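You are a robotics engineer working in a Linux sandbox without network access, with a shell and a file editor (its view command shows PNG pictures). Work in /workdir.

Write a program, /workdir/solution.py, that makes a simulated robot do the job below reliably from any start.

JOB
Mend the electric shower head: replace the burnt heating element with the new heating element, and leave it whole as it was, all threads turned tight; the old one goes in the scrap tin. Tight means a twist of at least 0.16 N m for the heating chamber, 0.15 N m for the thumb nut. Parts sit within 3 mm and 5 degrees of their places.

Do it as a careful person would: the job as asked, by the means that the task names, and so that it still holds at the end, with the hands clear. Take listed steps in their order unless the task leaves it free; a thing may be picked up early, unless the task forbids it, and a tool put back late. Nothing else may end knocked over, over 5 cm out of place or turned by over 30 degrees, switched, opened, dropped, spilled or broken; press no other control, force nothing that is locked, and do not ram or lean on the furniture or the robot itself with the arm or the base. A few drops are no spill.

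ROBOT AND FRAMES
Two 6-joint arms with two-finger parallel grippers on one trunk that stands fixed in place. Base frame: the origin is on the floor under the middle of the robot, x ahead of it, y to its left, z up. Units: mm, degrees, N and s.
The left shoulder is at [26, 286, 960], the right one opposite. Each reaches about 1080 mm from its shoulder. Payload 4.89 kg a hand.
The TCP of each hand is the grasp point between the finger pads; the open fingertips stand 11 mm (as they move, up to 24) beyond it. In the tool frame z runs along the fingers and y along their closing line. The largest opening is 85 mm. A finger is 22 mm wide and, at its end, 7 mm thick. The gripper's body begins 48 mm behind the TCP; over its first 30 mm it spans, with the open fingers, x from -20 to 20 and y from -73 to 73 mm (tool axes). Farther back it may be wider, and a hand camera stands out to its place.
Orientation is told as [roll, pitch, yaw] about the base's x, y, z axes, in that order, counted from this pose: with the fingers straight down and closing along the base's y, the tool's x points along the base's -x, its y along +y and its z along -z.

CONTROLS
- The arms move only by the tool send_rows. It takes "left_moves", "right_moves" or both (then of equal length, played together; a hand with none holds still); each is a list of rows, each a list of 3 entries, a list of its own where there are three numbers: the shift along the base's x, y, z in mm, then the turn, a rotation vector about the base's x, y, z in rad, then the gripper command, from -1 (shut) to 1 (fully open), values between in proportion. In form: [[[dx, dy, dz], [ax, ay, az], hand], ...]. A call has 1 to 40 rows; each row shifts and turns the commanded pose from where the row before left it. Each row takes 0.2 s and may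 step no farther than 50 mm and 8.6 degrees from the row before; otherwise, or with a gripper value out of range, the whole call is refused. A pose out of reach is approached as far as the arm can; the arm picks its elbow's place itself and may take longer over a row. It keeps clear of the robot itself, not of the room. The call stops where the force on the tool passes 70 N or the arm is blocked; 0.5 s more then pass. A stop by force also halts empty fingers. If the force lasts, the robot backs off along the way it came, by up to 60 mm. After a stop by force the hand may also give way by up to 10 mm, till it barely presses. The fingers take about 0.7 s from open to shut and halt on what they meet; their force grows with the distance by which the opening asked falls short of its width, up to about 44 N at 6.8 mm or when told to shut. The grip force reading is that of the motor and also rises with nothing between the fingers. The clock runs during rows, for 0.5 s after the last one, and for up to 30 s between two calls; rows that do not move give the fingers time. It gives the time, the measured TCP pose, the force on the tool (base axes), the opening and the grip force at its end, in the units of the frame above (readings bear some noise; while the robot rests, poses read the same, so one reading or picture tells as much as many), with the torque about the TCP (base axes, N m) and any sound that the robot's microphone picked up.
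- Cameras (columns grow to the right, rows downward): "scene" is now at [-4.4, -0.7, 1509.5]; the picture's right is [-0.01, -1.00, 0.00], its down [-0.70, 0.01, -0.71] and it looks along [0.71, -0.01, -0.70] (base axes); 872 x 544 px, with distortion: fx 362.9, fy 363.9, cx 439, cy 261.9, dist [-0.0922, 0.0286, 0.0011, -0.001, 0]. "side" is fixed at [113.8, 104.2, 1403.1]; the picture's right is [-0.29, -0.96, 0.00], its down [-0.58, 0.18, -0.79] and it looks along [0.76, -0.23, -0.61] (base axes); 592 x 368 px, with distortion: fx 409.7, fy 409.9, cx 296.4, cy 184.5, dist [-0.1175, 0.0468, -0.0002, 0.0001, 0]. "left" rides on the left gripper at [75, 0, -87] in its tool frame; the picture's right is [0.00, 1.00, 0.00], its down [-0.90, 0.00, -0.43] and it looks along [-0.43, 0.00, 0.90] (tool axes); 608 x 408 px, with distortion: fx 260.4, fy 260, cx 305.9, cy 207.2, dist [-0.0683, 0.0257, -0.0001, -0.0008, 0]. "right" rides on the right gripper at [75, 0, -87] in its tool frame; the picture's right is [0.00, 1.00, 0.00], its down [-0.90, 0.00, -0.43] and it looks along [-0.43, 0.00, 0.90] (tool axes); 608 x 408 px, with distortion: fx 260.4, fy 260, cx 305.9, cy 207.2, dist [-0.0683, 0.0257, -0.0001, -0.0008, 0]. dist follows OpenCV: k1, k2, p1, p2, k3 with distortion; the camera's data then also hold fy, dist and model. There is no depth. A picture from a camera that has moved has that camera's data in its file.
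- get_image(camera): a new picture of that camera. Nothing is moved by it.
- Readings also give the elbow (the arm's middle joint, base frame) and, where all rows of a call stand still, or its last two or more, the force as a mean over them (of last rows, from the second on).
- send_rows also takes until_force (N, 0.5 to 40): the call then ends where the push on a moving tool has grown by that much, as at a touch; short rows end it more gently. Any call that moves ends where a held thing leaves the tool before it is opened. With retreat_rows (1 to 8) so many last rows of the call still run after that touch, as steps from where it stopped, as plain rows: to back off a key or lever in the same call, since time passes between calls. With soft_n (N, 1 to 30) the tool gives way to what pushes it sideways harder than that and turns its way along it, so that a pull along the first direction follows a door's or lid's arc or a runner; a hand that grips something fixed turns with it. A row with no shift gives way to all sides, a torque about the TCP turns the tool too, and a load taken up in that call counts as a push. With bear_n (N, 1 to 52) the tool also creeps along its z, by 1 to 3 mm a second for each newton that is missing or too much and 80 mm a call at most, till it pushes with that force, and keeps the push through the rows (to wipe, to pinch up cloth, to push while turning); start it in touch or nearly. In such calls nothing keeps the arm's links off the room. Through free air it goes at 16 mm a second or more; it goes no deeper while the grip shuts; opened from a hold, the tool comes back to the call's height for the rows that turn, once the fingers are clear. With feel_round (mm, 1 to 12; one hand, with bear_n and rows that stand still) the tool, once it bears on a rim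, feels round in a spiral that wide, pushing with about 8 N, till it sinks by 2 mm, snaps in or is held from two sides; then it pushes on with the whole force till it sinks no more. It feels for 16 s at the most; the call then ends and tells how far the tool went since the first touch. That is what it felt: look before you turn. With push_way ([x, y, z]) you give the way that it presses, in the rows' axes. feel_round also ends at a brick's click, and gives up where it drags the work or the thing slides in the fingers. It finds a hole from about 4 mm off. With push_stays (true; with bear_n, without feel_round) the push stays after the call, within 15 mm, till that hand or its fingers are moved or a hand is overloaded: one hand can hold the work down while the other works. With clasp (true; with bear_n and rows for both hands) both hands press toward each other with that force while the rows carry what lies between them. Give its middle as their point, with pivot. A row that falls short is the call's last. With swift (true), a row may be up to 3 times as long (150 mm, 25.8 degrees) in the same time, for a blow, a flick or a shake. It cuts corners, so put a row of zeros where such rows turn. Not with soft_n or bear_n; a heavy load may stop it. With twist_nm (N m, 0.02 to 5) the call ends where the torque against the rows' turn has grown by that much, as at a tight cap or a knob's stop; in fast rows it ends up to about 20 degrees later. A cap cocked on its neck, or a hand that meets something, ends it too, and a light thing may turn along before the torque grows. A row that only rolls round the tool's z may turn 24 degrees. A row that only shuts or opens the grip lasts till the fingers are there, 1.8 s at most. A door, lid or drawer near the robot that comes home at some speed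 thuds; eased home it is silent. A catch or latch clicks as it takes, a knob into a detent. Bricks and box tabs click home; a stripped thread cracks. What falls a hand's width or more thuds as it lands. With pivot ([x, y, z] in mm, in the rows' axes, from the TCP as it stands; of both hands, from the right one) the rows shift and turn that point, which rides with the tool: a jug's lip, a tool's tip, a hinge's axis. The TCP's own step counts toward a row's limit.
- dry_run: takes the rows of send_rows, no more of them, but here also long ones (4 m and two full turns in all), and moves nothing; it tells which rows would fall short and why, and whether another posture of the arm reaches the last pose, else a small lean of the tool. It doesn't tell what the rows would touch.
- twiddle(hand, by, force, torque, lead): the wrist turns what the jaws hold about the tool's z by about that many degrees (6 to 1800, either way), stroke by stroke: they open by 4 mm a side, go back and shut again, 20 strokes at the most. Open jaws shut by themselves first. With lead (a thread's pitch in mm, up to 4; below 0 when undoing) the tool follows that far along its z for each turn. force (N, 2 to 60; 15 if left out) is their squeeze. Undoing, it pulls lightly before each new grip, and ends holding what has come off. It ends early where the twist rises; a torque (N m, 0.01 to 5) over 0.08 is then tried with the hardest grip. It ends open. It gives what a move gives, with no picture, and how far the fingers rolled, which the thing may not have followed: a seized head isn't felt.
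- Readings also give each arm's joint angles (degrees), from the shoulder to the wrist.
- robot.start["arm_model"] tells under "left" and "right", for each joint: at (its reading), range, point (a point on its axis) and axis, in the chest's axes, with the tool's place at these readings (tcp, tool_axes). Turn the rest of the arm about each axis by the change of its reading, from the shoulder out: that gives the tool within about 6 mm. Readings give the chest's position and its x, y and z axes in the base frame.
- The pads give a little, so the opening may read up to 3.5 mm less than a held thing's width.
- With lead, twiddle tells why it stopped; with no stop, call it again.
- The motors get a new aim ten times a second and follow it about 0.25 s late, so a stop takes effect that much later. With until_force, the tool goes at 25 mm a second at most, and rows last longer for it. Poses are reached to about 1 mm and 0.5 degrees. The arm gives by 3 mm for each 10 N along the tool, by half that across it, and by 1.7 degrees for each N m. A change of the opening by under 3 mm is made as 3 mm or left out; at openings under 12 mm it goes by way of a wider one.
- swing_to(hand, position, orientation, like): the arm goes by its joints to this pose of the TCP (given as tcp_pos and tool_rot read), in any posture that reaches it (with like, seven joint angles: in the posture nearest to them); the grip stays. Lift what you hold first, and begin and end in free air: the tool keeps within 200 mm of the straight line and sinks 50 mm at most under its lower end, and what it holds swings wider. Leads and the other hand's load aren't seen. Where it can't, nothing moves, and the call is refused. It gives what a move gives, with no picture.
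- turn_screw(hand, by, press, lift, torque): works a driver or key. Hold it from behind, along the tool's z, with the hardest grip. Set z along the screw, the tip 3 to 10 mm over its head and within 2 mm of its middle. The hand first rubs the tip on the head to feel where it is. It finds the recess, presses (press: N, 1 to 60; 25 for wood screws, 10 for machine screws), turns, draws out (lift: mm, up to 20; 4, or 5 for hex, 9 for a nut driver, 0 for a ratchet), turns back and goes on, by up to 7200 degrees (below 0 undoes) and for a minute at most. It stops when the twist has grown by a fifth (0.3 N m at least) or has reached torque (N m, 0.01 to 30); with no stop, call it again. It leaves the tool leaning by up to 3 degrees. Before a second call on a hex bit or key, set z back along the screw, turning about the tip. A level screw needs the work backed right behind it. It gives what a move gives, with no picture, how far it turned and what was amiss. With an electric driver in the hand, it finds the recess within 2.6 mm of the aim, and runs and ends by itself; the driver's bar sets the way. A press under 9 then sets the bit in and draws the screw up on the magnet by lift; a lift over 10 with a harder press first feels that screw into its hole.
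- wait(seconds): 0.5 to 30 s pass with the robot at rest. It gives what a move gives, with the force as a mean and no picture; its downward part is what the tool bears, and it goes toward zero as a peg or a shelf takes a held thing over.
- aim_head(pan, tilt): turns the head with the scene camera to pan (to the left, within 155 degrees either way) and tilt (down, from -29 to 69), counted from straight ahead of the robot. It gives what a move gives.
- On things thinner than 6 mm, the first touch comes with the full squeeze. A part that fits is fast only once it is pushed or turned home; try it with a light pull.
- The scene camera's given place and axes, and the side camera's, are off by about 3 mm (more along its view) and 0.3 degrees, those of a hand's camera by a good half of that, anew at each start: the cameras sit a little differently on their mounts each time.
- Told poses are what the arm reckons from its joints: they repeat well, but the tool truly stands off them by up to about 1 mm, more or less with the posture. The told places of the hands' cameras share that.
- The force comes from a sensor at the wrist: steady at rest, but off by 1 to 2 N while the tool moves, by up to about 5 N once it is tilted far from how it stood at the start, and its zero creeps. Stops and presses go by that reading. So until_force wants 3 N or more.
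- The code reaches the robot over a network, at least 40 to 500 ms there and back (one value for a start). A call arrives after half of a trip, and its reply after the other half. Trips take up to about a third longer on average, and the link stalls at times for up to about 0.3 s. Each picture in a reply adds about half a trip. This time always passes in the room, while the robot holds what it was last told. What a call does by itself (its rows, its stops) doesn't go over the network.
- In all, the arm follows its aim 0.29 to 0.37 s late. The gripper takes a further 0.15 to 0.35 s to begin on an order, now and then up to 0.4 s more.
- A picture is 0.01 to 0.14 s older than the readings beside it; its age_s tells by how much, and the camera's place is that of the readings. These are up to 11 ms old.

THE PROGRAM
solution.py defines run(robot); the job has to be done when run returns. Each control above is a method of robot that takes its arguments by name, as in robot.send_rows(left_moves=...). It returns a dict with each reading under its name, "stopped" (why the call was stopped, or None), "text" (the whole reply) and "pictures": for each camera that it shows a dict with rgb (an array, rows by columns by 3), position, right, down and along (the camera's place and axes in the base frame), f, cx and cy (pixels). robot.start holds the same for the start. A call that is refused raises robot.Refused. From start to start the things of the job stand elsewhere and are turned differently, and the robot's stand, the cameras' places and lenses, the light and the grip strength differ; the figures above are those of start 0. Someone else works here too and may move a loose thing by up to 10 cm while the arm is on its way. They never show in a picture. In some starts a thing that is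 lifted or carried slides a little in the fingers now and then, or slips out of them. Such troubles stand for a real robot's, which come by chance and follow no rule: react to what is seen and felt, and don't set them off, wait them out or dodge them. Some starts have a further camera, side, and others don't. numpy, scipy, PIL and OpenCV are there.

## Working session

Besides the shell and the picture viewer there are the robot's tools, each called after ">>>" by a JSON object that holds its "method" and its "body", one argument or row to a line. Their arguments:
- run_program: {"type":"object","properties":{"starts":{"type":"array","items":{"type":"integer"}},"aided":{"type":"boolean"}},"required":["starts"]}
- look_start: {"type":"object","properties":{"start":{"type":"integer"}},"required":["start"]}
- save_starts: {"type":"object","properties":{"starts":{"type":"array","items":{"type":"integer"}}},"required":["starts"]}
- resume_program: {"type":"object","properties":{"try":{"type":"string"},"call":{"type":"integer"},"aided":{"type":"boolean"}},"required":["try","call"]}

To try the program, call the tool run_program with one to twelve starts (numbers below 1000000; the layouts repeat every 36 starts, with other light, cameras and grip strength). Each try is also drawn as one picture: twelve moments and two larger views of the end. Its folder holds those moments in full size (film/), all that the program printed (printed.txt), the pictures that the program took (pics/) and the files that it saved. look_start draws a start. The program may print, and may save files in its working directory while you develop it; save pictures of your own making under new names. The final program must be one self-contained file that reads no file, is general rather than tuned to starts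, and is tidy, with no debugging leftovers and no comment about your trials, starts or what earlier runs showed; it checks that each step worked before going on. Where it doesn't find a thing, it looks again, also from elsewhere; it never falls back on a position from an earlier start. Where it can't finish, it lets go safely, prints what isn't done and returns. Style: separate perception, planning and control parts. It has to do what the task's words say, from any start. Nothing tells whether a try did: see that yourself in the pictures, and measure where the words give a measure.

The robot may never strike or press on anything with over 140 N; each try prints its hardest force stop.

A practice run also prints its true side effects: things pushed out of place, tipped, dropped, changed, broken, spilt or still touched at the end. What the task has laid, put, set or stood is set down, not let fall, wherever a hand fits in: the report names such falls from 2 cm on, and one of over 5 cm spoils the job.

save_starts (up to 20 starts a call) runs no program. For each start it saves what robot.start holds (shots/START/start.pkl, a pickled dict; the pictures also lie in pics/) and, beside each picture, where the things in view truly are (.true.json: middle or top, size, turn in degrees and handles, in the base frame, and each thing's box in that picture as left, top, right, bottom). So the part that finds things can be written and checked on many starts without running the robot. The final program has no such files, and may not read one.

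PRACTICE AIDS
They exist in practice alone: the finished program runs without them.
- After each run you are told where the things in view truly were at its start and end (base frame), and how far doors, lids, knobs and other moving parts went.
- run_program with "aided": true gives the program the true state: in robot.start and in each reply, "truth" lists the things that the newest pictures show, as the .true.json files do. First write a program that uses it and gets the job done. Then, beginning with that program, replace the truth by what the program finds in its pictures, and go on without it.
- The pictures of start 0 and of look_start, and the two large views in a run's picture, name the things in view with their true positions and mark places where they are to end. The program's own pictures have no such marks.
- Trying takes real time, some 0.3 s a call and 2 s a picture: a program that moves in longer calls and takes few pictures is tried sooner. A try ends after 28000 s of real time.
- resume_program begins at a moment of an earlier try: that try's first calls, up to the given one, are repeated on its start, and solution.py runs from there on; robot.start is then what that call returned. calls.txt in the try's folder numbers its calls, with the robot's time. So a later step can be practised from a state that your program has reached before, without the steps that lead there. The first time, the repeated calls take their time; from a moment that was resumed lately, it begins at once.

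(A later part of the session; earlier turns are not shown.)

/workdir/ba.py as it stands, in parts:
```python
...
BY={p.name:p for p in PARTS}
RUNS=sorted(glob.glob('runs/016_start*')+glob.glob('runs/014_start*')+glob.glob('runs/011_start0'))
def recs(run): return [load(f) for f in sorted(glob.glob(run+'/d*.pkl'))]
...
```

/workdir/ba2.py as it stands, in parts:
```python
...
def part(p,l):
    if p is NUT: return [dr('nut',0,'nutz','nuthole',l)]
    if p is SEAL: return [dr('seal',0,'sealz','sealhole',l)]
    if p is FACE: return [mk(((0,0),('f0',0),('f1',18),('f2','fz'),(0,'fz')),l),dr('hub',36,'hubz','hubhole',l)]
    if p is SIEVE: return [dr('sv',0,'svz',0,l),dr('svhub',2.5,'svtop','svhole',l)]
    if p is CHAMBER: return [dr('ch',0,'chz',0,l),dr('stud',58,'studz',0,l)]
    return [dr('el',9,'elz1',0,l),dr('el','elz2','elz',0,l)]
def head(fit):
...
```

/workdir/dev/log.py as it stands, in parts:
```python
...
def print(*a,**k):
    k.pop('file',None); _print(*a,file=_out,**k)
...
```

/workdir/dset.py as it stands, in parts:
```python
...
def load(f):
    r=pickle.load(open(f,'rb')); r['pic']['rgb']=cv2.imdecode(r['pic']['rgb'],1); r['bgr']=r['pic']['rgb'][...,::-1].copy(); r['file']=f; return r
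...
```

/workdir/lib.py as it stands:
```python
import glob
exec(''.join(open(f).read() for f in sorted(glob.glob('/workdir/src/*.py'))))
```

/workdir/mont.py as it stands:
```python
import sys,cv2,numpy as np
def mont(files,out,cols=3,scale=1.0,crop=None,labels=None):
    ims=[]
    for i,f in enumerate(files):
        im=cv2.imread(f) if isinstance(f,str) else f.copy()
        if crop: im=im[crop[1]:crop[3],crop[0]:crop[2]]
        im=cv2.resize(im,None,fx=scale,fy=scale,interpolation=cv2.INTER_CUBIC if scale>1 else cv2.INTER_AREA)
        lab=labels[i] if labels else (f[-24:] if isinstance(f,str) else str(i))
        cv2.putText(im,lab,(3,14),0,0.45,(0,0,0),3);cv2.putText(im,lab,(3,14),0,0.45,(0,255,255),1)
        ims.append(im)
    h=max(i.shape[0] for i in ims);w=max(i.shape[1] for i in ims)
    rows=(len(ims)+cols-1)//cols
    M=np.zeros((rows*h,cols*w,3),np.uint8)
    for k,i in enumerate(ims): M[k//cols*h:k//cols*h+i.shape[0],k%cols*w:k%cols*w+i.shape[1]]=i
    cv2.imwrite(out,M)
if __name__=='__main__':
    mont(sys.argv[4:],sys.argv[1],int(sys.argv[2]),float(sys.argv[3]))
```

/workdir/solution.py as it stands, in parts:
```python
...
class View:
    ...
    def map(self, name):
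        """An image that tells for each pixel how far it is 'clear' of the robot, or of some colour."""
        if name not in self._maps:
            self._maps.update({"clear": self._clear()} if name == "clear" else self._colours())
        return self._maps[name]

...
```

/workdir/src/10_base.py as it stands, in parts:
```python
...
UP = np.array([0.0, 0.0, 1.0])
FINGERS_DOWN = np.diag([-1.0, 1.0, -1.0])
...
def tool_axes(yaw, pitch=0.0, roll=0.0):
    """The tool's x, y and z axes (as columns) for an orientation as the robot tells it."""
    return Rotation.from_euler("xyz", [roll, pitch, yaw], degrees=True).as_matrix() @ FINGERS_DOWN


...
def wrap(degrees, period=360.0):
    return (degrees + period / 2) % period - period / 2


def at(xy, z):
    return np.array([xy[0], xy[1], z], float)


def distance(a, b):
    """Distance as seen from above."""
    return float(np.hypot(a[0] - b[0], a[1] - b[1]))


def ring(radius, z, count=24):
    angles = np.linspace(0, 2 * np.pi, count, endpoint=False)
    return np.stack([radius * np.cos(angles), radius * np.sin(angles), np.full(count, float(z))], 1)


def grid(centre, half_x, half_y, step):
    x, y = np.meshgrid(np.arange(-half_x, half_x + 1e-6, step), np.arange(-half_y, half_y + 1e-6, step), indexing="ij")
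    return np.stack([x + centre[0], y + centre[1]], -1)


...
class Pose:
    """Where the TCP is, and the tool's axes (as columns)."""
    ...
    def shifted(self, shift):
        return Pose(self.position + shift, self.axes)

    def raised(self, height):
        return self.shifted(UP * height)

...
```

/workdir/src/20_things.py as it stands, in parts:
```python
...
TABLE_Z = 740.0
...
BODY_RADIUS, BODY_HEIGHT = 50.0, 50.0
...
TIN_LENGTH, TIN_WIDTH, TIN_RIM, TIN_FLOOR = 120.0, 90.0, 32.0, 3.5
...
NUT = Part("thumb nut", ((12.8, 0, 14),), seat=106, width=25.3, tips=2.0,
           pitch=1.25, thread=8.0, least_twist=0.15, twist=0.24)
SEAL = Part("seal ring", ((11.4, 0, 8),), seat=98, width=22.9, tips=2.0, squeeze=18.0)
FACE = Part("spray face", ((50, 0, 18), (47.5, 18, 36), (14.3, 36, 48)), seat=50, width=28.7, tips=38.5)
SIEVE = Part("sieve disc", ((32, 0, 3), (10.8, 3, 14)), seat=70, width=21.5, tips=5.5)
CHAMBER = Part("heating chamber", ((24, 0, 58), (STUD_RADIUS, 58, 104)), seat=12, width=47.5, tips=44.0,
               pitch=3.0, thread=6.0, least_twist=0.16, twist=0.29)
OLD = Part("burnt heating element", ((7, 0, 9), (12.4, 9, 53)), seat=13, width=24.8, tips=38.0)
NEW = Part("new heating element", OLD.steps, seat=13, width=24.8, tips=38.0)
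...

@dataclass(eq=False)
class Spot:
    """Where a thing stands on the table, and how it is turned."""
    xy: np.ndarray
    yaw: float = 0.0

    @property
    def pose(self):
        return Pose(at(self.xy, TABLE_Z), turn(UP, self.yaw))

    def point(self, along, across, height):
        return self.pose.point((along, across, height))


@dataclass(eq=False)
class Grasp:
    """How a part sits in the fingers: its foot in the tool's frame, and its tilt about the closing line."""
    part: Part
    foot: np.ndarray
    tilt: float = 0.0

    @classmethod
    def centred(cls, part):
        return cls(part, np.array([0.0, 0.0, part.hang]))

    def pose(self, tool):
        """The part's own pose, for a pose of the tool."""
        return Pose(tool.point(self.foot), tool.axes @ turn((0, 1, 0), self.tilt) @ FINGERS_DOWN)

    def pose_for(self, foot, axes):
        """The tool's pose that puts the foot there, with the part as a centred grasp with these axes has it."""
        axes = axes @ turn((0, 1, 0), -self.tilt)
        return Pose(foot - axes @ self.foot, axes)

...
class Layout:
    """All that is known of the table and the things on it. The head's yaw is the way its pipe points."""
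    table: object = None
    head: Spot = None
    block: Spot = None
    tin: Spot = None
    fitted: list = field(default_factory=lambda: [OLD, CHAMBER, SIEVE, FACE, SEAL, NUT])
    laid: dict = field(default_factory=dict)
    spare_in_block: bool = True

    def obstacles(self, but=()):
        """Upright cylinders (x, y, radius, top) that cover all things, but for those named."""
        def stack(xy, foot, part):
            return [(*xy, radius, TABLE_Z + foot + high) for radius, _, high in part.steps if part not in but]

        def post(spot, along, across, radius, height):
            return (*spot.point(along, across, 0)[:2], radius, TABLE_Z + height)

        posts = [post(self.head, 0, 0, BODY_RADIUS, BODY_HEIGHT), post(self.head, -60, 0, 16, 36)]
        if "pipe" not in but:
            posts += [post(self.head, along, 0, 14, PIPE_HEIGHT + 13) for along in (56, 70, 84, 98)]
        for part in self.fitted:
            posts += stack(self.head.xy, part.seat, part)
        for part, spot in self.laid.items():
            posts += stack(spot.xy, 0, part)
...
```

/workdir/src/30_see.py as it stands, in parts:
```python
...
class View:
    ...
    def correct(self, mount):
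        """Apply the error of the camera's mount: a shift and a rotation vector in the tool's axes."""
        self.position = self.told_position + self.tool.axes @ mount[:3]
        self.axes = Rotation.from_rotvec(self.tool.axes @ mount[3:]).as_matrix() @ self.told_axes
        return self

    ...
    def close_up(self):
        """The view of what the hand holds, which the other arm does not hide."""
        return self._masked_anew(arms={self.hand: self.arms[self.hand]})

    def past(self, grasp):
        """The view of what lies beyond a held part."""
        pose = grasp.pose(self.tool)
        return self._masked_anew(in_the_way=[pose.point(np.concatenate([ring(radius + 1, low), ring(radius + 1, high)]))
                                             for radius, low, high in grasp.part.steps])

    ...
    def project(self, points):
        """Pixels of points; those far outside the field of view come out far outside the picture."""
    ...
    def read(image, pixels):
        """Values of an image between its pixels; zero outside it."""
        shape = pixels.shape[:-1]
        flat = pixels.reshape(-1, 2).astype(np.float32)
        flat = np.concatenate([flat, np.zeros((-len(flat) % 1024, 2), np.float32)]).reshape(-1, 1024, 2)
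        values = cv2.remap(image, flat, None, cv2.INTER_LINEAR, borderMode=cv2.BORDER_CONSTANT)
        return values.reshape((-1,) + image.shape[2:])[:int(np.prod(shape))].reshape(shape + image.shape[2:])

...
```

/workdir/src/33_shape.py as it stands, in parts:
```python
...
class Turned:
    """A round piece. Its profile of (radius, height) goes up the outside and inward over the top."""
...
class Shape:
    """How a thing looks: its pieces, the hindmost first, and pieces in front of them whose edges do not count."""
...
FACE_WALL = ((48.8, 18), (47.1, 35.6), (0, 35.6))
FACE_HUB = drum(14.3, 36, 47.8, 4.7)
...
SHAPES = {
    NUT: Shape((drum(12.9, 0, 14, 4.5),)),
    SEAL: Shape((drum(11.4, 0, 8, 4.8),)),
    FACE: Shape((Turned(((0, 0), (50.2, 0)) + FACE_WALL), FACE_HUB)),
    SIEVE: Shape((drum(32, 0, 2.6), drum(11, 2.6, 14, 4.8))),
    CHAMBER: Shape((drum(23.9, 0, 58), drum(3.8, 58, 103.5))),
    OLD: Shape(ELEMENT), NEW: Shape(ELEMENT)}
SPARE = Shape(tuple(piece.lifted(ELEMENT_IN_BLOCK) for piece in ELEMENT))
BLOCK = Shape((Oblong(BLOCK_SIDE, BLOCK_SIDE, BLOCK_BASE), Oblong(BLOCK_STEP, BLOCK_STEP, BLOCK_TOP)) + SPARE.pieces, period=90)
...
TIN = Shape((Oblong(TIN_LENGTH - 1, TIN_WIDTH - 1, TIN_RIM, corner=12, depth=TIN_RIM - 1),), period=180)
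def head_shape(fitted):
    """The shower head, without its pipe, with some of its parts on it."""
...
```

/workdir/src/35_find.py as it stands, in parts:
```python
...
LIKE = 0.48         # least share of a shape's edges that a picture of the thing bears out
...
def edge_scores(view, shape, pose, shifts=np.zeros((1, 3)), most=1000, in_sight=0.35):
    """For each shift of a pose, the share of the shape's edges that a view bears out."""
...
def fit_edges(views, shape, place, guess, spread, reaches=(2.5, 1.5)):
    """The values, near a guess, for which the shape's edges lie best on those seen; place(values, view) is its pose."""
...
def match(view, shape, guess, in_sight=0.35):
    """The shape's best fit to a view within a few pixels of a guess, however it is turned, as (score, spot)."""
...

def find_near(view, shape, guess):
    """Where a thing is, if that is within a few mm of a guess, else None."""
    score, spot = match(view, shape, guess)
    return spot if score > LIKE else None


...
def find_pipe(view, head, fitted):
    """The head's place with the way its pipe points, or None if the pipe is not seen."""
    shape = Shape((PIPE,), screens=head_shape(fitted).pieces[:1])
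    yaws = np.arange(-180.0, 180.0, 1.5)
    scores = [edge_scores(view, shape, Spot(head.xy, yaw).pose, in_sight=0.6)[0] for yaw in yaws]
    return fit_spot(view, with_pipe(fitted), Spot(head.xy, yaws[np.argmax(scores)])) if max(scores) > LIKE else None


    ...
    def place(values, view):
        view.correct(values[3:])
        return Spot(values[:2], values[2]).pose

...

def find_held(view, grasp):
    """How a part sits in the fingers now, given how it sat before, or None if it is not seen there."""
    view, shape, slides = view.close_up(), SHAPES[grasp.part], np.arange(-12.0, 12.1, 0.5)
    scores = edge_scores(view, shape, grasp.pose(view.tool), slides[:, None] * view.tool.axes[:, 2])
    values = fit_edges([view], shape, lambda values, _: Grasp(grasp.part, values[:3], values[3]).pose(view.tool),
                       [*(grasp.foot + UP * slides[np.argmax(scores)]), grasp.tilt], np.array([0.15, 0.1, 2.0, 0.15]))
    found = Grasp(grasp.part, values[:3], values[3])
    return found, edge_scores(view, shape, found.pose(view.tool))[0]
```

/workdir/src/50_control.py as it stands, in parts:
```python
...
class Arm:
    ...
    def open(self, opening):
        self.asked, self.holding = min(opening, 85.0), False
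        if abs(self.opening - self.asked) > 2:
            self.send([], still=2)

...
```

View /workdir/v/m1.png

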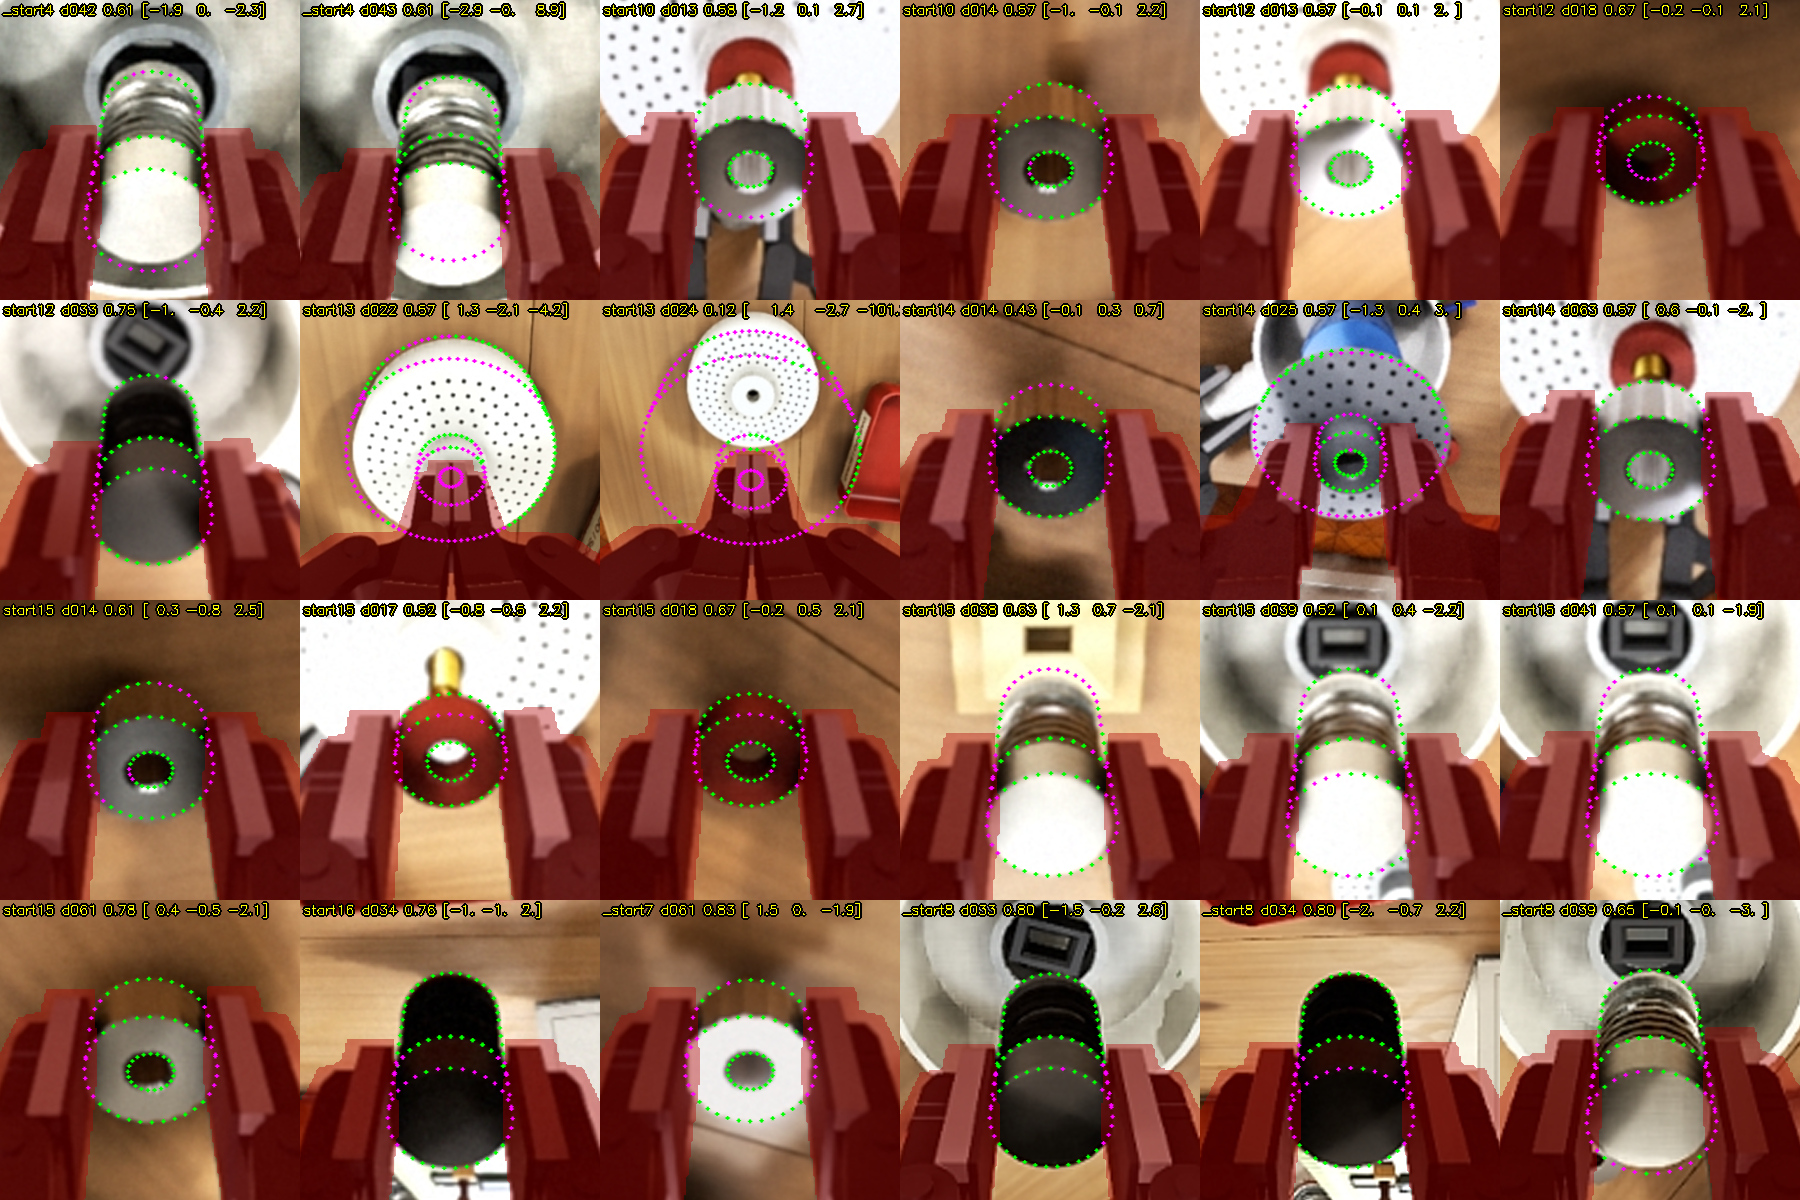

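```bash
cd /workdir && short(){ sed -E 's/bring\([a-z]+\)\///; s/ r\[[^]]*\]//; s/STOP (.{0,60}).*/STOP \1/' | cut -c1-215; }; grep -E "plug_in|PECK new" runs/016_start10/log.txt | grep -v "hold_head\|over_head" | short | tail -22; grep -E "put_on\(nut|PECK thumb" runs/016_start10/log.txt | grep -v "over_head\|regrip" | short; for s in 7 9 11 12 14 15 16; do grep -E "screw_on\(nut\) R|PECK thumb" runs/016_start$s/log.txt | head -4 | sed -E 's/.*w\[0, 0, (-?[0-9]+)\].*-> p\[[^,]*,[^,]*, ([0-9.]+)\].* F\[[^,]*,[^,]*, (-?[0-9.]+)\] (Tz[-0-9.]+).*/\1 z\2 F\3 \4/' | tr '\n' ';'; echo; done
```

```text
196  390.8 plug_in(new)/lower_into_place(new) R n4 d[0.0, -0.0, -39.0] w[0, 0, 0] g0  -> p[760.5, -81.9, 829.0] F[-0.7, 0.5, 0.4] Tz-0.01 w24.8  
197  393.0 plug_in(new)/lower_into_place(new) R n8 d[0.0, 0.0, -19.5] w[0, 0, 0] g0 {'until_force': 4.0} -> p[760.1, -82.0, 816.6] F[-0.5, 0.0, 0.8] Tz0.01 w24.8  STOP stopped in row 7 (right hand): the force on the
PECK new heating element [0. 0.] [0.33 0.49] -0.2
198  394.5 plug_in(new) R n3 d[0.0, 0.0, 0.0] w[0, 0, 0] g0  -> p[760.1, -82.0, 816.6] F[-0.2, 0.0, 0.3] Tz0.00 w24.8  
199  396.0 plug_in(new) R n3 d[0.0, 0.0, -1.5] w[0, 0, 0] g0  -> p[760.2, -81.9, 816.5] F[-0.1, 0.0, 2.7] Tz-0.01 w24.8  
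200  397.6 plug_in(new) R n3 d[0.0, 0.0, -1.5] w[0, 0, 0] g0  -> p[760.3, -81.9, 816.4] F[-1.0, -0.1, 6.6] Tz0.00 w24.8  
201  399.1 plug_in(new) R n3 d[0.0, 0.0, -1.5] w[0, 0, 0] g0  -> p[760.4, -81.8, 816.4] F[-2.1, -0.5, 8.8] Tz0.00 w24.8  
202  400.5 plug_in(new) R n3 d[0.0, 0.0, -1.5] w[0, 0, 0] g0  -> p[760.5, -81.8, 816.3] F[-2.7, -0.7, 12.5] Tz0.00 w24.8  
203  402.0 plug_in(new) R n3 d[0.0, 0.0, -1.5] w[0, 0, 0] g0  -> p[760.5, -81.7, 816.3] F[-3.8, -1.1, 14.2] Tz0.01 w24.8  
204  403.5 plug_in(new) R n3 d[0.0, 0.0, -1.5] w[0, 0, 0] g0  -> p[760.7, -81.4, 815.9] F[-4.3, -1.7, 18.1] Tz0.00 w24.8  
205  404.9 plug_in(new) R n3 d[0.0, 0.0, -1.5] w[0, 0, 0] g0  -> p[760.7, -81.6, 815.4] F[-4.8, -1.9, 18.1] Tz-0.01 w24.8 HEARD snap 
206  406.4 plug_in(new) R n3 d[0.0, 0.0, -1.5] w[0, 0, 0] g0  -> p[760.8, -81.6, 815.4] F[-5.9, -2.4, 22.2] Tz0.00 w24.8  
207  408.3 plug_in(new) R n5 d[0.0, 0.0, 6.7] w[0, 0, 0] g0  -> p[760.8, -81.6, 815.4] F[-2.1, -1.0, 8.8] Tz0.00 w24.8  
208  410.0 plug_in(new) R n4 d[0.0, 0.0, 1.5] w[0, 0, 0] g0  -> p[760.7, -81.6, 815.4] F[-1.4, -0.5, 6.8] Tz0.01 w24.8  
209  411.7 plug_in(new) R n4 d[0.0, 0.0, -1.5] w[0, 0, 0] g0  -> p[760.7, -81.6, 815.4] F[-1.9, -0.8, 8.6] Tz0.00 w24.8  
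210  414.0 plug_in(new)/let_go(new) R n2 d[0.0, 0.0, 0.0] w[0, 0, 0] g41  -> p[760.5, -81.7, 815.4] F[-0.1, -0.1, 0.3] Tz-0.01 w40.5  
211  415.4 plug_in(new)/let_go(new)/rise R n2 d[0.0, 0.0, 36.7] w[0, 0, 0] g41  -> p[760.5, -81.8, 847.9] F[0.1, -0.1, -0.5] Tz-0.01 w40.5  
212    PIC d042 right plug_in(new) | NOW new heating element [760.0, -82.0, 780.0] tilt 0 yaw -1.0
298  578.2 put_on(nut) R n2 d[0.0, 0.0, 0.0] w[0, 0, 40] g0  -> p[759.9, -82.9, 897.9] F[-0.3, 0.3, 0.0] Tz0.00 w24.8  
299    PIC d063 right put_on(nut) | HELD thumb nut local [-0.9, 0.1, -0.3] tilt 0 yaw -38
300  579.7 put_on(nut)/lower_into_place(nut) R n1 d[0.0, 0.2, -8.0] w[0, 0, 0] g0  -> p[759.8, -82.8, 890.0] F[0.0, 0.0, 0.6] Tz0.00 w24.8  
301  582.0 put_on(nut)/lower_into_place(nut) R n7 d[0.0, 0.0, -17.0] w[0, 0, 0] g0 {'until_force': 4.0} -> p[760.6, -82.5, 879.7] F[0.8, 0.6, 0.1] Tz-0.01 w24.8  STOP stopped in row 7 (right hand): the force on the 
PECK thumb nut [0. 0.] [ 0.6  -0.44] -0.5
302  588.5 put_on(nut)/screw_on(nut) R n24 d[0.0, 0.0, 0.0] w[0, 0, -332] g0 {'bear_n': 4.0, 'twist_nm': 0.11} -> p[760.4, -82.3, 878.6] F[0.0, 1.0, 3.9] Tz0.02 w24.8  
307  602.6 put_on(nut)/screw_on(nut) R n24 d[0.0, 0.0, 0.0] w[0, 0, -332] g0 {'bear_n': 4.0, 'twist_nm': 0.11} -> p[760.0, -82.6, 878.2] F[-0.5, 0.1, 3.1] Tz0.02 w25.7  
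312  619.5 put_on(nut)/screw_on(nut) R n24 d[0.0, 0.0, -1.2] w[0, 0, -332] g0 {'twist_nm': 0.11} -> p[759.9, -82.7, 877.2] F[-0.5, 1.0, 0.7] Tz-0.02 w25.9  
317  635.3 put_on(nut)/screw_on(nut) R n24 d[0.0, 0.0, -1.2] w[0, 0, -332] g0 {'twist_nm': 0.11} -> p[760.1, -82.5, 876.8] F[-0.2, 0.3, -1.0] Tz-0.01 w25.7  
322  651.2 put_on(nut)/screw_on(nut) R n24 d[0.0, 0.0, -1.2] w[0, 0, -332] g0 {'twist_nm': 0.11} -> p[760.0, -82.4, 877.0] F[-0.3, 0.3, 0.1] Tz0.00 w25.1  
327  667.3 put_on(nut)/screw_on(nut) R n24 d[0.0, 0.0, -1.2] w[0, 0, -332] g0 {'twist_nm': 0.11} -> p[760.0, -82.5, 876.8] F[-0.8, 0.9, 0.5] Tz-0.01 w24.8  
332  680.4 put_on(nut)/screw_on(nut) R n24 d[0.0, 0.0, -1.2] w[0, 0, -332] g0 {'twist_nm': 0.11} -> p[759.9, -82.5, 877.2] F[-0.5, 1.0, 0.0] Tz-0.14 w24.8  STOP stopped in row 15 (right hand): the torque grew by the
333  682.1 put_on(nut)/screw_on(nut) R n4 d[0.0, 0.0, 0.0] w[0, 0, -4] g0  -> p[759.9, -82.6, 877.2] F[0.2, -0.6, -0.2] Tz0.09 w24.8  
334  683.8 put_on(nut)/screw_on(nut) R n4 d[0.0, 0.0, 0.0] w[0, 0, -4] g0  -> p[759.9, -82.7, 877.2] F[0.0, 0.3, 0.4] Tz0.10 w24.8  
335  685.5 put_on(nut)/screw_on(nut) R n4 d[0.0, 0.0, 0.0] w[0, 0, -4] g0  -> p[759.9, -82.7, 877.2] F[0.3, -0.3, 0.4] Tz0.10 w24.8  
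336  687.1 put_on(nut)/screw_on(nut) R n4 d[0.0, 0.0, 0.0] w[0, 0, -4] g0  -> p[759.9, -82.8, 877.2] F[0.2, -0.5, 0.4] Tz0.14 w24.8  
337  688.8 put_on(nut)/screw_on(nut) R n4 d[0.0, 0.0, 0.0] w[0, 0, -4] g0  -> p[759.9, -82.9, 877.2] F[0.3, -0.4, -0.1] Tz0.16 w24.8  
338  690.5 put_on(nut)/screw_on(nut) R n4 d[0.0, 0.0, 0.0] w[0, 0, -4] g0  -> p[759.9, -83.0, 877.2] F[-0.8, -0.5, 0.0] Tz0.21 w25.1  
339  692.2 put_on(nut)/screw_on(nut) R n4 d[0.0, 0.0, 0.0] w[0, 0, -4] g0  -> p[759.9, -83.2, 877.2] F[-0.4, -0.4, 0.6] Tz0.24 w25.1  
340  693.9 put_on(nut)/screw_on(nut) R n4 d[0.0, 0.0, 0.0] w[0, 0, -4] g0  -> p[759.8, -83.3, 877.1] F[0.2, -0.1, -0.1] Tz0.22 w25.7  
341  695.6 put_on(nut)/screw_on(nut) R n4 d[0.0, 0.0, 0.0] w[0, 0, -4] g0  -> p[759.8, -83.3, 877.1] F[-0.2, 0.7, 0.3] Tz0.20 w25.7  
342  697.2 put_on(nut)/screw_on(nut) R n4 d[0.0, 0.0, 0.0] w[0, 0, -4] g0  -> p[759.7, -83.3, 877.1] F[-0.3, -0.1, 0.2] Tz0.17 w25.9  
343  699.0 put_on(nut)/screw_on(nut) R n4 d[0.0, 0.0, 0.0] w[0, 0, -4] g0  -> p[759.7, -83.2, 877.1] F[0.2, 0.6, 0.7] Tz0.12 w25.9  
344  700.6 put_on(nut)/screw_on(nut) R n4 d[0.0, 0.0, 0.0] w[0, 0, -4] g0  -> p[759.7, -83.2, 877.0] F[-0.2, 0.3, 0.1] Tz0.13 w25.9  
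345  702.4 put_on(nut)/screw_on(nut) R n4 d[0.0, 0.0, 0.0] w[0, 0, -4] g0  -> p[759.7, -83.2, 877.0] F[0.0, 0.5, 0.6] Tz0.09 w25.7  
346  704.0 put_on(nut)/screw_on(nut) R n4 d[0.0, 0.0, 0.0] w[0, 0, -4] g0  -> p[759.8, -83.2, 877.0] F[0.7, 0.5, 0.4] Tz0.04 w25.1  
347  705.8 put_on(nut)/screw_on(nut) R n4 d[0.0, 0.0, 0.0] w[0, 0, -4] g0  -> p[759.8, -83.1, 877.0] F[0.1, 0.4, 0.8] Tz0.06 w24.8  
348  707.5 put_on(nut)/screw_on(nut) R n4 d[0.0, 0.0, 0.0] w[0, 0, -4] g0  -> p[759.8, -83.1, 877.0] F[-0.1, -0.3, 0.7] Tz0.17 w24.8  
349  709.1 put_on(nut)/screw_on(nut) R n4 d[0.0, 0.0, 0.0] w[0, 0, -4] g0  -> p[759.7, -83.1, 877.0] F[-0.1, 0.3, 0.1] Tz0.24 w25.1  
350  710.8 put_on(nut)/screw_on(nut) R n4 d[0.0, 0.0, 0.0] w[0, 0, -4] g0  -> p[759.7, -83.0, 877.0] F[0.2, 0.3, 0.3] Tz0.22 w25.7  
351  712.5 put_on(nut)/screw_on(nut) R n4 d[0.0, 0.0, 0.0] w[0, 0, -4] g0  -> p[759.7, -83.0, 876.9] F[-0.1, 0.1, 0.1] Tz0.18 w25.7  
352  714.2 put_on(nut)/screw_on(nut) R n4 d[0.0, 0.0, 0.0] w[0, 0, -4] g0  -> p[759.7, -82.9, 876.9] F[0.3, 0.1, 0.9] Tz0.18 w25.9  
353  715.9 put_on(nut)/screw_on(nut) R n4 d[0.0, 0.0, 0.0] w[0, 0, -4] g0  -> p[759.8, -82.9, 876.9] F[0.4, 0.2, 1.0] Tz0.14 w25.9  
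354  717.5 put_on(nut)/screw_on(nut) R n4 d[0.0, 0.0, 0.0] w[0, 0, -4] g0  -> p[759.8, -82.9, 876.9] F[0.3, 0.9, 0.5] Tz0.12 w25.9  
355  719.2 put_on(nut)/screw_on(nut) R n4 d[0.0, 0.0, 0.0] w[0, 0, -4] g0  -> p[759.9, -82.9, 876.9] F[0.0, 0.6, 0.2] Tz0.09 w25.7  
356  720.9 put_on(nut)/screw_on(nut) R n4 d[0.0, 0.0, 0.0] w[0, 0, -4] g0  -> p[760.0, -82.8, 876.9] F[0.2, -0.1, 0.2] Tz-0.04 w25.1  
357  722.6 put_on(nut)/screw_on(nut) R n4 d[0.0, 0.0, 0.0] w[0, 0, -4] g0  -> p[760.0, -82.9, 876.9] F[-0.1, 0.4, 0.4] Tz0.12 w24.8  
358  724.2 put_on(nut)/screw_on(nut) R n4 d[0.0, 0.0, 0.0] w[0, 0, -4] g0  -> p[760.1, -82.8, 876.9] F[0.6, -0.2, -0.1] Tz0.23 w24.8  
359  725.9 put_on(nut)/screw_on(nut) R n4 d[0.0, 0.0, 0.0] w[0, 0, -4] g0  -> p[760.2, -82.8, 876.9] F[0.7, 0.4, 0.2] Tz0.27 w25.1  
360  727.6 put_on(nut)/let_go(nut) R n2 d[0.0, 0.0, 0.0] w[0, 0, 0] g41  -> p[760.1, -82.8, 876.8] F[-0.3, 0.3, 0.3] Tz-0.01 w41.3  
361  728.9 put_on(nut)/let_go(nut)/rise R n2 d[0.0, 0.0, 24.8] w[0, 0, 0] g41  -> p[759.9, -82.6, 902.5] F[0.3, -0.2, 0.1] Tz0.00 w41.3  
362    PIC d064 right put_on(nut) | NOW thumb nut [760.0, -83.0, 853.0] tilt 0 yaw 110.0
PECK thumb nut [0. 0.] [ 0.88 -0.18] -0.6;-332 z878.1 F2.7 Tz0.03;-332 z878.2 F3.5 Tz0.02;-332 z877.1 F-1.2 Tz-0.01;
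PECK thumb nut [0. 0.] [-0.37 -0.64] -0.4;-332 z878.6 F3.1 Tz0.03;-332 z878.0 F4.1 Tz0.04;-332 z876.3 F0.1 Tz0.03;

PECK thumb nut [0. 0.] [ 0.41 -0.27] -0.4;-332 z878.4 F4.0 Tz0.01;-332 z878.1 F3.5 Tz0.01;-332 z877.6 F-0.5 Tz-0.02;
PECK thumb nut [0. 0.] [ 0.8 -0.1] -0.6;-332 z878.5 F2.2 Tz0.04;-332 z878.2 F4.8 Tz0.03;-332 z875.6 F-0.2 Tz0.04;
PECK thumb nut [0. 0.] [-0.26  0.76] -0.3;-332 z878.7 F3.9 Tz-0.01;-332 z877.7 F4.2 Tz0.03;-332 z876.6 F-1.4 Tz0.02;
PECK thumb nut [0. 0.] [-0.75 -0.26] -0.1;-332 z878.7 F3.6 Tz0.02;-333 z877.7 F3.9 Tz0.02;-332 z876.5 F-2.0 Tz0.01;
```

```bash
cd /workdir && short(){ sed -E 's/bring\([a-z]+\)\///; s/ r\[[^]]*\]//; s/STOP (.{0,160}).*/STOP \1/' | cut -c1-300; }; grep -B6 -A1 "left the tool" runs/016_start13/log.txt | short | head -12;  grep -E "put_on\(chamber|PECK heating" runs/016_start10/log.txt | grep -v "over_head\|regrip" | short | cut -c1-210; grep -E "scrap\(burnt" runs/016_start10/log.txt | short | cut -c1-260
```

```text
 93    PIC d020 right take_off(face)/over_head(face)
 94  206.5 take_off(face)/close_on(face) R n10 d[-0.4, 0.0, -45.5] w[0, 0, 0] g47 {'until_force': 8.0} -> p[770.0, -132.9, 852.1] F[-0.4, -0.1, 0.9] Tz0.01 w47.2  
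 95  208.3 take_off(face)/close_on(face) R n2 d[0.0, 0.0, 0.0] w[0, 0, 0] g0  -> p[770.1, -132.9, 852.4] F[-0.6, 0.1, 1.4] Tz0.02 w28.8  
 96  210.4 take_off(face) R n6 d[0.0, 0.0, 12.0] w[0, 0, 0] g0  -> p[769.9, -133.1, 864.4] F[-0.2, 0.4, 0.0] Tz0.00 w28.8  
 97  212.6 take_off(face)/rise R n6 d[0.0, 0.0, 70.0] w[0, 0, 0] g0  -> p[769.8, -133.2, 934.1] F[-0.4, -0.5, -0.1] Tz0.01 w28.8  
 98    PIC d021 right take_off(face) | HELD spray face local [-0.1, 0.4, -0.4] tilt 0 yaw 18
 99  216.8 lay_aside(face) R n13 d[108.0, -132.0, -116.0] w[0, 0, 0] g0  -> p[877.8, -265.8, 818.7] F[-0.1, -0.2, 0.7] Tz0.03 w0.0  STOP stopped in row 13 (right hand): the held thing left the tool; the commanded pose is now the measured one
Traceback (most recent call last):
223  434.5 put_on(chamber) R n5 d[0.0, 0.0, 0.0] w[0, 0, 93] g0  -> p[760.4, -82.7, 887.6] F[-0.6, -0.2, 0.0] Tz-0.01 w47.5  
224    PIC d046 right put_on(chamber) | HELD heating chamber local [0.5, 0.2, 2.9] tilt 1 yaw -168
225  438.1 put_on(chamber) R n11 d[0.0, 0.0, -52.1] w[0, 0, 0] g0 {'until_force': 6.0} -> p[760.7, -82.9, 836.8] F[-0.7, 0.2, 0.0] Tz-0.01 w47.5  
226  439.1 put_on(chamber)/lower_into_place(chamber) R n1 d[-0.7, 0.8, -1.2] w[0, 0, 0] g0  -> p[759.6, -81.8, 835.5] F[-1.0, 0.2, -0.1] Tz-0.01 w47.5  
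227  441.2 put_on(chamber)/lower_into_place(chamber) R n7 d[0.0, 0.0, -16.0] w[0, 0, 0] g0 {'until_force': 4.0} -> p[759.4, -81.8, 826.7] F[-0.5, -0.2, 0.5] Tz-0.01 w47.5  STOP stopped in row 6 (right hand): th
PECK heating chamber [0. 0.] [-0.36  0.47] 0.1
228  449.5 put_on(chamber)/screw_on(chamber) R n37 d[0.0, 0.0, 0.0] w[0, 0, -332] g0 {'bear_n': 4.0, 'twist_nm': 0.11} -> p[759.7, -82.0, 823.7] F[-0.2, -0.2, 3.2] Tz0.04 w47.5  
233  466.9 put_on(chamber)/screw_on(chamber) R n37 d[0.0, 0.0, 0.0] w[0, 0, -332] g0 {'bear_n': 4.0, 'twist_nm': 0.11} -> p[759.5, -81.9, 818.1] F[-0.1, 0.0, 3.3] Tz0.03 w47.5  
238  478.6 put_on(chamber)/screw_on(chamber) R n37 d[0.0, 0.0, -2.8] w[0, 0, -332] g0 {'twist_nm': 0.11} -> p[759.7, -81.5, 817.2] F[-0.1, 1.1, 0.2] Tz-0.17 w47.5  STOP stopped in row 6 (right hand): the torque
239  480.3 put_on(chamber)/screw_on(chamber) R n4 d[0.0, 0.0, 0.0] w[0, 0, -4] g0  -> p[759.7, -81.7, 817.2] F[-1.2, 0.1, 0.5] Tz0.18 w47.5  
240  482.0 put_on(chamber)/screw_on(chamber) R n4 d[0.0, 0.0, 0.0] w[0, 0, -4] g0  -> p[759.7, -81.7, 817.1] F[0.7, -0.3, 0.6] Tz0.20 w47.5  
241  483.6 put_on(chamber)/screw_on(chamber) R n4 d[0.0, 0.0, 0.0] w[0, 0, -4] g0  -> p[759.8, -81.8, 817.1] F[-0.5, 0.0, 0.5] Tz0.25 w47.5  
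242  485.3 put_on(chamber)/screw_on(chamber) R n4 d[0.0, 0.0, 0.0] w[0, 0, -4] g0  -> p[759.8, -81.9, 817.1] F[0.0, -0.6, -0.6] Tz0.25 w47.5  
243  487.0 put_on(chamber)/screw_on(chamber) R n4 d[0.0, 0.0, 0.0] w[0, 0, -4] g0  -> p[759.7, -82.0, 817.1] F[-0.5, -0.5, -0.8] Tz0.42 w47.5  
244  488.7 put_on(chamber)/let_go(chamber) R n2 d[0.0, 0.0, 0.0] w[0, 0, 0] g64  -> p[759.7, -82.1, 817.0] F[-0.3, 0.8, -0.4] Tz-0.01 w63.7  
245  490.6 put_on(chamber)/let_go(chamber)/rise R n5 d[0.0, 0.0, 80.8] w[0, 0, 0] g64  -> p[759.5, -81.4, 898.1] F[0.2, 0.5, -0.2] Tz-0.02 w63.7  
246    PIC d047 right put_on(chamber) | NOW heating chamber [760.0, -83.0, 804.0] tilt 0 yaw 13.0
169  341.1 scrap(burnt) R n35 d[246.1, -182.0, -1.1] w[62, 0, -131] g0  -> p[1006.8, -264.4, 867.0] F[0.3, 0.2, -0.2] Tz0.00 w24.8  
170    PIC d034 right scrap(burnt) | HELD burnt heating element local [0.9, 0.1, 0.1] tilt 40 yaw 176
171  343.7 scrap(burnt) R n4 d[0.0, 0.0, -58.0] w[0, 0, 0] g0  -> p[1006.5, -264.0, 809.3] F[0.7, 0.1, -0.3] Tz0.02 w24.8  
172  346.5 scrap(burnt) R n12 d[0.0, 0.0, -24.0] w[0, 0, 0] g0 {'until_force': 3.5} -> p[1006.4, -264.0, 795.8] F[0.9, 0.1, 1.1] Tz0.01 w24.8  STOP stopped in row 10 (right hand): the force on the tool changed by as much as was asked; the commanded pose now li
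173  348.1 scrap(burnt)/let_go(burnt) R n2 d[0.0, 0.0, 0.0] w[0, 0, 0] g41  -> p[1006.4, -264.0, 795.8] F[0.7, 0.3, 0.7] Tz0.00 w40.5  
174  350.0 scrap(burnt)/let_go(burnt)/rise R n5 d[0.0, 0.0, 82.0] w[0, 0, 0] g41  -> p[1006.3, -263.9, 877.1] F[0.1, -0.1, -0.3] Tz-0.03 w40.5  
175    PIC d035 right scrap(burnt) | NOW burnt heating element [995.0, -222.0, 756.0] tilt 90 yaw -46.0
```

```bash
cd /workdir && cp -r src v/src_v2 && python3 - <<'E'
# ---- things
s=open('src/20_things.py').read()
a=s.index('@dataclass(eq=False)\nclass Grasp'); b=s.index('@dataclass(eq=False)\nclass Layout')
s=s[:a]+'''@dataclass(eq=False)
class Grasp:
    """How a part sits in the fingers: along them, with its foot at a point of the tool's frame."""
    part: Part
    foot: np.ndarray

    @classmethod
    def centred(cls, part):
        return cls(part, np.array([0.0, 0.0, part.hang]))

    def pose(self, tool):
        """The part's own pose, for a pose of the tool."""
        return Pose(tool.point(self.foot), tool.axes @ FINGERS_DOWN)

    def tool_pose(self, foot, axes):
        """The tool's pose, with these axes, that puts the foot there."""
        return Pose(foot - axes @ self.foot, axes)

    def upright(self, xy, height, yaw):
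        """The tool's pose that stands the part upright with its foot so high over the table."""
        return self.tool_pose(at(xy, TABLE_Z + height), tool_axes(yaw))

    def balls(self):
        """Balls (x, y, z, radius in the tool's frame) that cover the part."""
        balls = []
        for radius, low, high in self.part.steps:
            size = min(radius, 8.0)
            for height in np.linspace(low + size, max(high - size, low + size), 1 + int((high - low) / 16)):
                balls += [(*centre, size + 1.0) for centre in ring(radius - size, -height, 1 + int(radius / 3)) + self.foot]
        return np.array(balls)


'''+s[b:]
s=s.replace('''    def point(self, along, across, height):
        return self.pose.point((along, across, height))
''','''    def point(self, along, across, height):
        return self.pose.point((along, across, height))

    def move_to(self, other):
        """Take another's place. Returns how far a point a hand's width from the middle has come by that, at most."""
        shift = distance(self.xy, other.xy) + abs(wrap(other.yaw - self.yaw))
        self.xy, self.yaw = other.xy, other.yaw
        return shift
''')
s=s.replace('''    spare_in_block: bool = True
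''','''    spare_in_block: bool = True

    @property
    def head_top(self):
        return max([BODY_HEIGHT] + [part.seat + part.height for part in self.fitted])

    def spots(self):
        return [spot for spot in (self.head, self.block, self.tin, *self.laid.values()) if spot]
''')
s=s.replace("least_twist=0.16, twist=0.29","least_twist=0.16, twist=0.27")
open('src/20_things.py','w').write(s)

# ---- find
s=open('src/35_find.py').read()
s=s[:s.index('def find_held')]+'''def find_held(view, grasp):
    """How a part sits in the fingers now, given how it sat before, or None if it is not seen there."""
    view, shape, slides = view.close_up(), SHAPES[grasp.part], np.arange(-12.0, 12.1, 0.5)
    scores = edge_scores(view, shape, grasp.pose(view.tool), slides[:, None] * view.tool.axes[:, 2])
    if scores.max() < 0.7 * LIKE:
        return None
    foot = grasp.foot + (0, 0, slides[np.argmax(scores - 0.008 * np.abs(slides))])
    return Grasp(grasp.part, fit_edges([view], shape, lambda foot, _: Grasp(grasp.part, foot).pose(view.tool),
                                       foot, np.array([0.2, 0.15, 2.0])))


def find_seated(view, head, part):
    """How far over its seat in the head a part is, or None if it is not seen there."""
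    shape, rises = SEATED_SHAPES[part], np.arange(-3.0, 14.1, 0.5)
    pose = head.pose.raised(part.seat)
    scores = edge_scores(view, shape, pose, rises[:, None] * UP)
    values = fit_edges([view], shape, lambda shift, _: pose.shifted(shift), UP * rises[np.argmax(scores)], np.array([0.2, 0.2, 2.0]))
    return float(values[2]), edge_scores(view, shape, pose.shifted(values))[0]


def area_in_tin(view, tin):
    """How much of the tin's floor, in square mm, is covered by something that is not red."""
    cells = grid((0, 0), TIN_LENGTH / 2 - 6, TIN_WIDTH / 2 - 6, 1.0)
    low, high = (view.project(tin.pose.point(np.insert(cells, 2, z, axis=2))) for z in (15.0, TIN_RIM))
    behind_wall = cv2.convexHull(high.reshape(-1, 2).astype(np.float32))
    inside = np.zeros(view.rgb.shape[:2], np.float32)
    cv2.fillConvexPoly(inside, np.round(behind_wall).astype(np.int32), 1.0)
    covered = view.read(inside * view.map("clear") * (1 - view.map("red")), low) > 0.6
    return float(ndimage.binary_opening(covered, iterations=3).sum())
'''
s=s.replace('''def find_near(view, shape, guess):''','''def find_near(view, shape, guess):''')
open('src/35_find.py','w').write(s)

s=open('src/33_shape.py').read()
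s=s.replace('''SPARE = Shape(''','''SEATED_SHAPES = {**SHAPES, FACE: Shape((Turned(FACE_WALL), FACE_HUB))}
SPARE = Shape(''')
open('src/33_shape.py','w').write(s)
E
cat > t_k.py <<'E'
from ba import *
import pickle,time
M=pickle.load(open('v/mounts.pkl','rb'))
out={}; pipes=[]; tins=[]
ORDER=[OLD,CHAMBER,SIEVE,FACE,SEAL,NUT]
for run in RUNS[1:]:
    R=recs(run); m=M[run]
    for r in R[4:]:
        w=r['where']
        if r['camera']!='right' or not r['head']: continue
        v=view(r).correct(m); fit=[BY[n] for n in r['fitted']]; head=Spot(*r['head'])
        if r['held']: v=v.past(Grasp.centred(BY[r['held']]))
        if 'scrap' in w:
            t=Spot(*r['tin']); sc,s=match(v,TIN,Spot(t.xy+[3,-3],t.yaw)); tins.append((bool(r['held']),sc,distance(s.xy,t.xy),wrap(s.yaw-t.yaw,180),area_in_tin(v,t))); continue
        if distance(v.tool.position,head.xy)>10: continue
        h=find_near(v,head_shape(fit),head)
        if h is None: continue
        if not r['hold']:
            p=find_pipe(v,h,fit); pipes.append((w[-22:],None if p is None else round(wrap(p.yaw-head.yaw),1)))
        if r['held']: continue
        if fit:
            p=fit[-1]; out.setdefault(p.name+' there',[]).append(find_seated(v,h,p))
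        nxt=NEW if not fit else ORDER[len(fit)] if len(fit)<6 else None
        if nxt: out.setdefault(nxt.name+' gone',[]).append(find_seated(v,h,nxt))
for k,a in sorted(out.items()):
    a=np.array(a); print('%-30s n%3d z %s score %s'%(k,len(a),np.percentile(a[:,0],[0,50,100]).round(1),np.percentile(a[:,1],[0,50,100]).round(2)))
for w in sorted({p[0] for p in pipes}):
    e=[p[1] for p in pipes if p[0]==w]; print(w,len(e),'none',e.count(None),'max',max([abs(x) for x in e if x is not None],default=0))
np.set_printoptions(suppress=True); print(np.array(sorted(tins)).round(2))
E
python3 t_k.py
```

```text
burnt heating element there    n 13 z [-0.8 -0.3  0. ] score [0.63 0.73 0.81]
heating chamber gone           n 23 z [ 9.2 11.9 14.6] score [0.02 0.14 0.26]
heating chamber there          n 25 z [-0.8 -0.3  0.4] score [0.71 0.78 0.82]
new heating element gone       n  9 z [ 2.3  7.3 11.2] score [-0.02  0.04  0.13]
new heating element there      n 10 z [-0.4 -0.1  0.2] score [0.69 0.78 0.83]
seal ring gone                 n 26 z [-3.6  6.8 10.8] score [0.09 0.15 0.24]
seal ring there                n 25 z [-1.6 -0.1  0.5] score [0.66 0.74 0.79]
sieve disc gone                n 25 z [ 3.7  7.4 10.1] score [0.14 0.21 0.29]
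sieve disc there               n 25 z [0.1 0.6 1.2] score [0.64 0.69 0.74]
spray face gone                n 25 z [-6.2 -3.6  8. ] score [0.16 0.24 0.27]
spray face there               n 26 z [-0.2  0.1  0.8] score [0.43 0.65 0.71]
thumb nut gone                 n 25 z [-4.3 -2.9 -1.2] score [0.26 0.38 0.47]
thumb nut there                n130 z [-2.  -0.1  1. ] score [0.31 0.64 0.79]
 9 none 4 max 0.5
ff(nut)/over_head(nut) 16 none 0 max 0.5
in(new)/over_head(new) 13 none 2 max 0.4
measure_head 64 none 11 max 0.7
[[   0.      0.89    1.82    1.38 1275.  ]
 [   0.      0.91    1.74    0.03 1060.  ]
 [   0.      0.91    1.93    0.52 1144.  ]
 [   0.      0.92    1.18   -0.   1320.  ]
 [   0.      0.92    1.22   -0.05 1457.  ]
 [   0.      0.92    1.42   -0.09 1051.  ]
 [   0.      0.93    1.41    0.26 1093.  ]
 [   0.      0.94    0.5     0.03 1246.  ]
 [   0.      0.94    0.92    0.18 1784.  ]
 [   0.      0.94    0.71   -0.08 1468.  ]
 [   0.      0.94    1.05    0.02 1827.  ]
 [   0.      0.94    1.58    0.58  959.  ]
 [   0.      0.95    0.94   -0.11 1268.  ]
 [   1.      0.87    1.27   -0.15  159.  ]
 [   1.      0.87    0.93   -1.66    0.  ]
 [   1.      0.89    0.92    0.8   134.  ]
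 [   1.      0.91    1.85    0.01  114.  ]
 [   1.      0.92    0.73   -0.08  354.  ]
 [   1.      0.92    1.64   -0.    303.  ]
 [   1.      0.92    1.19   -0.39    0.  ]
 [   1.      0.93    2.13    0.33  345.  ]
 [   1.      0.93    0.8    -0.11  299.  ]
 [   1.      0.94    1.8     0.25  250.  ]
 [   1.      0.94    1.43    0.5    93.  ]
 [   1.      0.95    0.65   -0.11  403.  ]
 [   1.      0.95    0.74    0.03  361.  ]]
```

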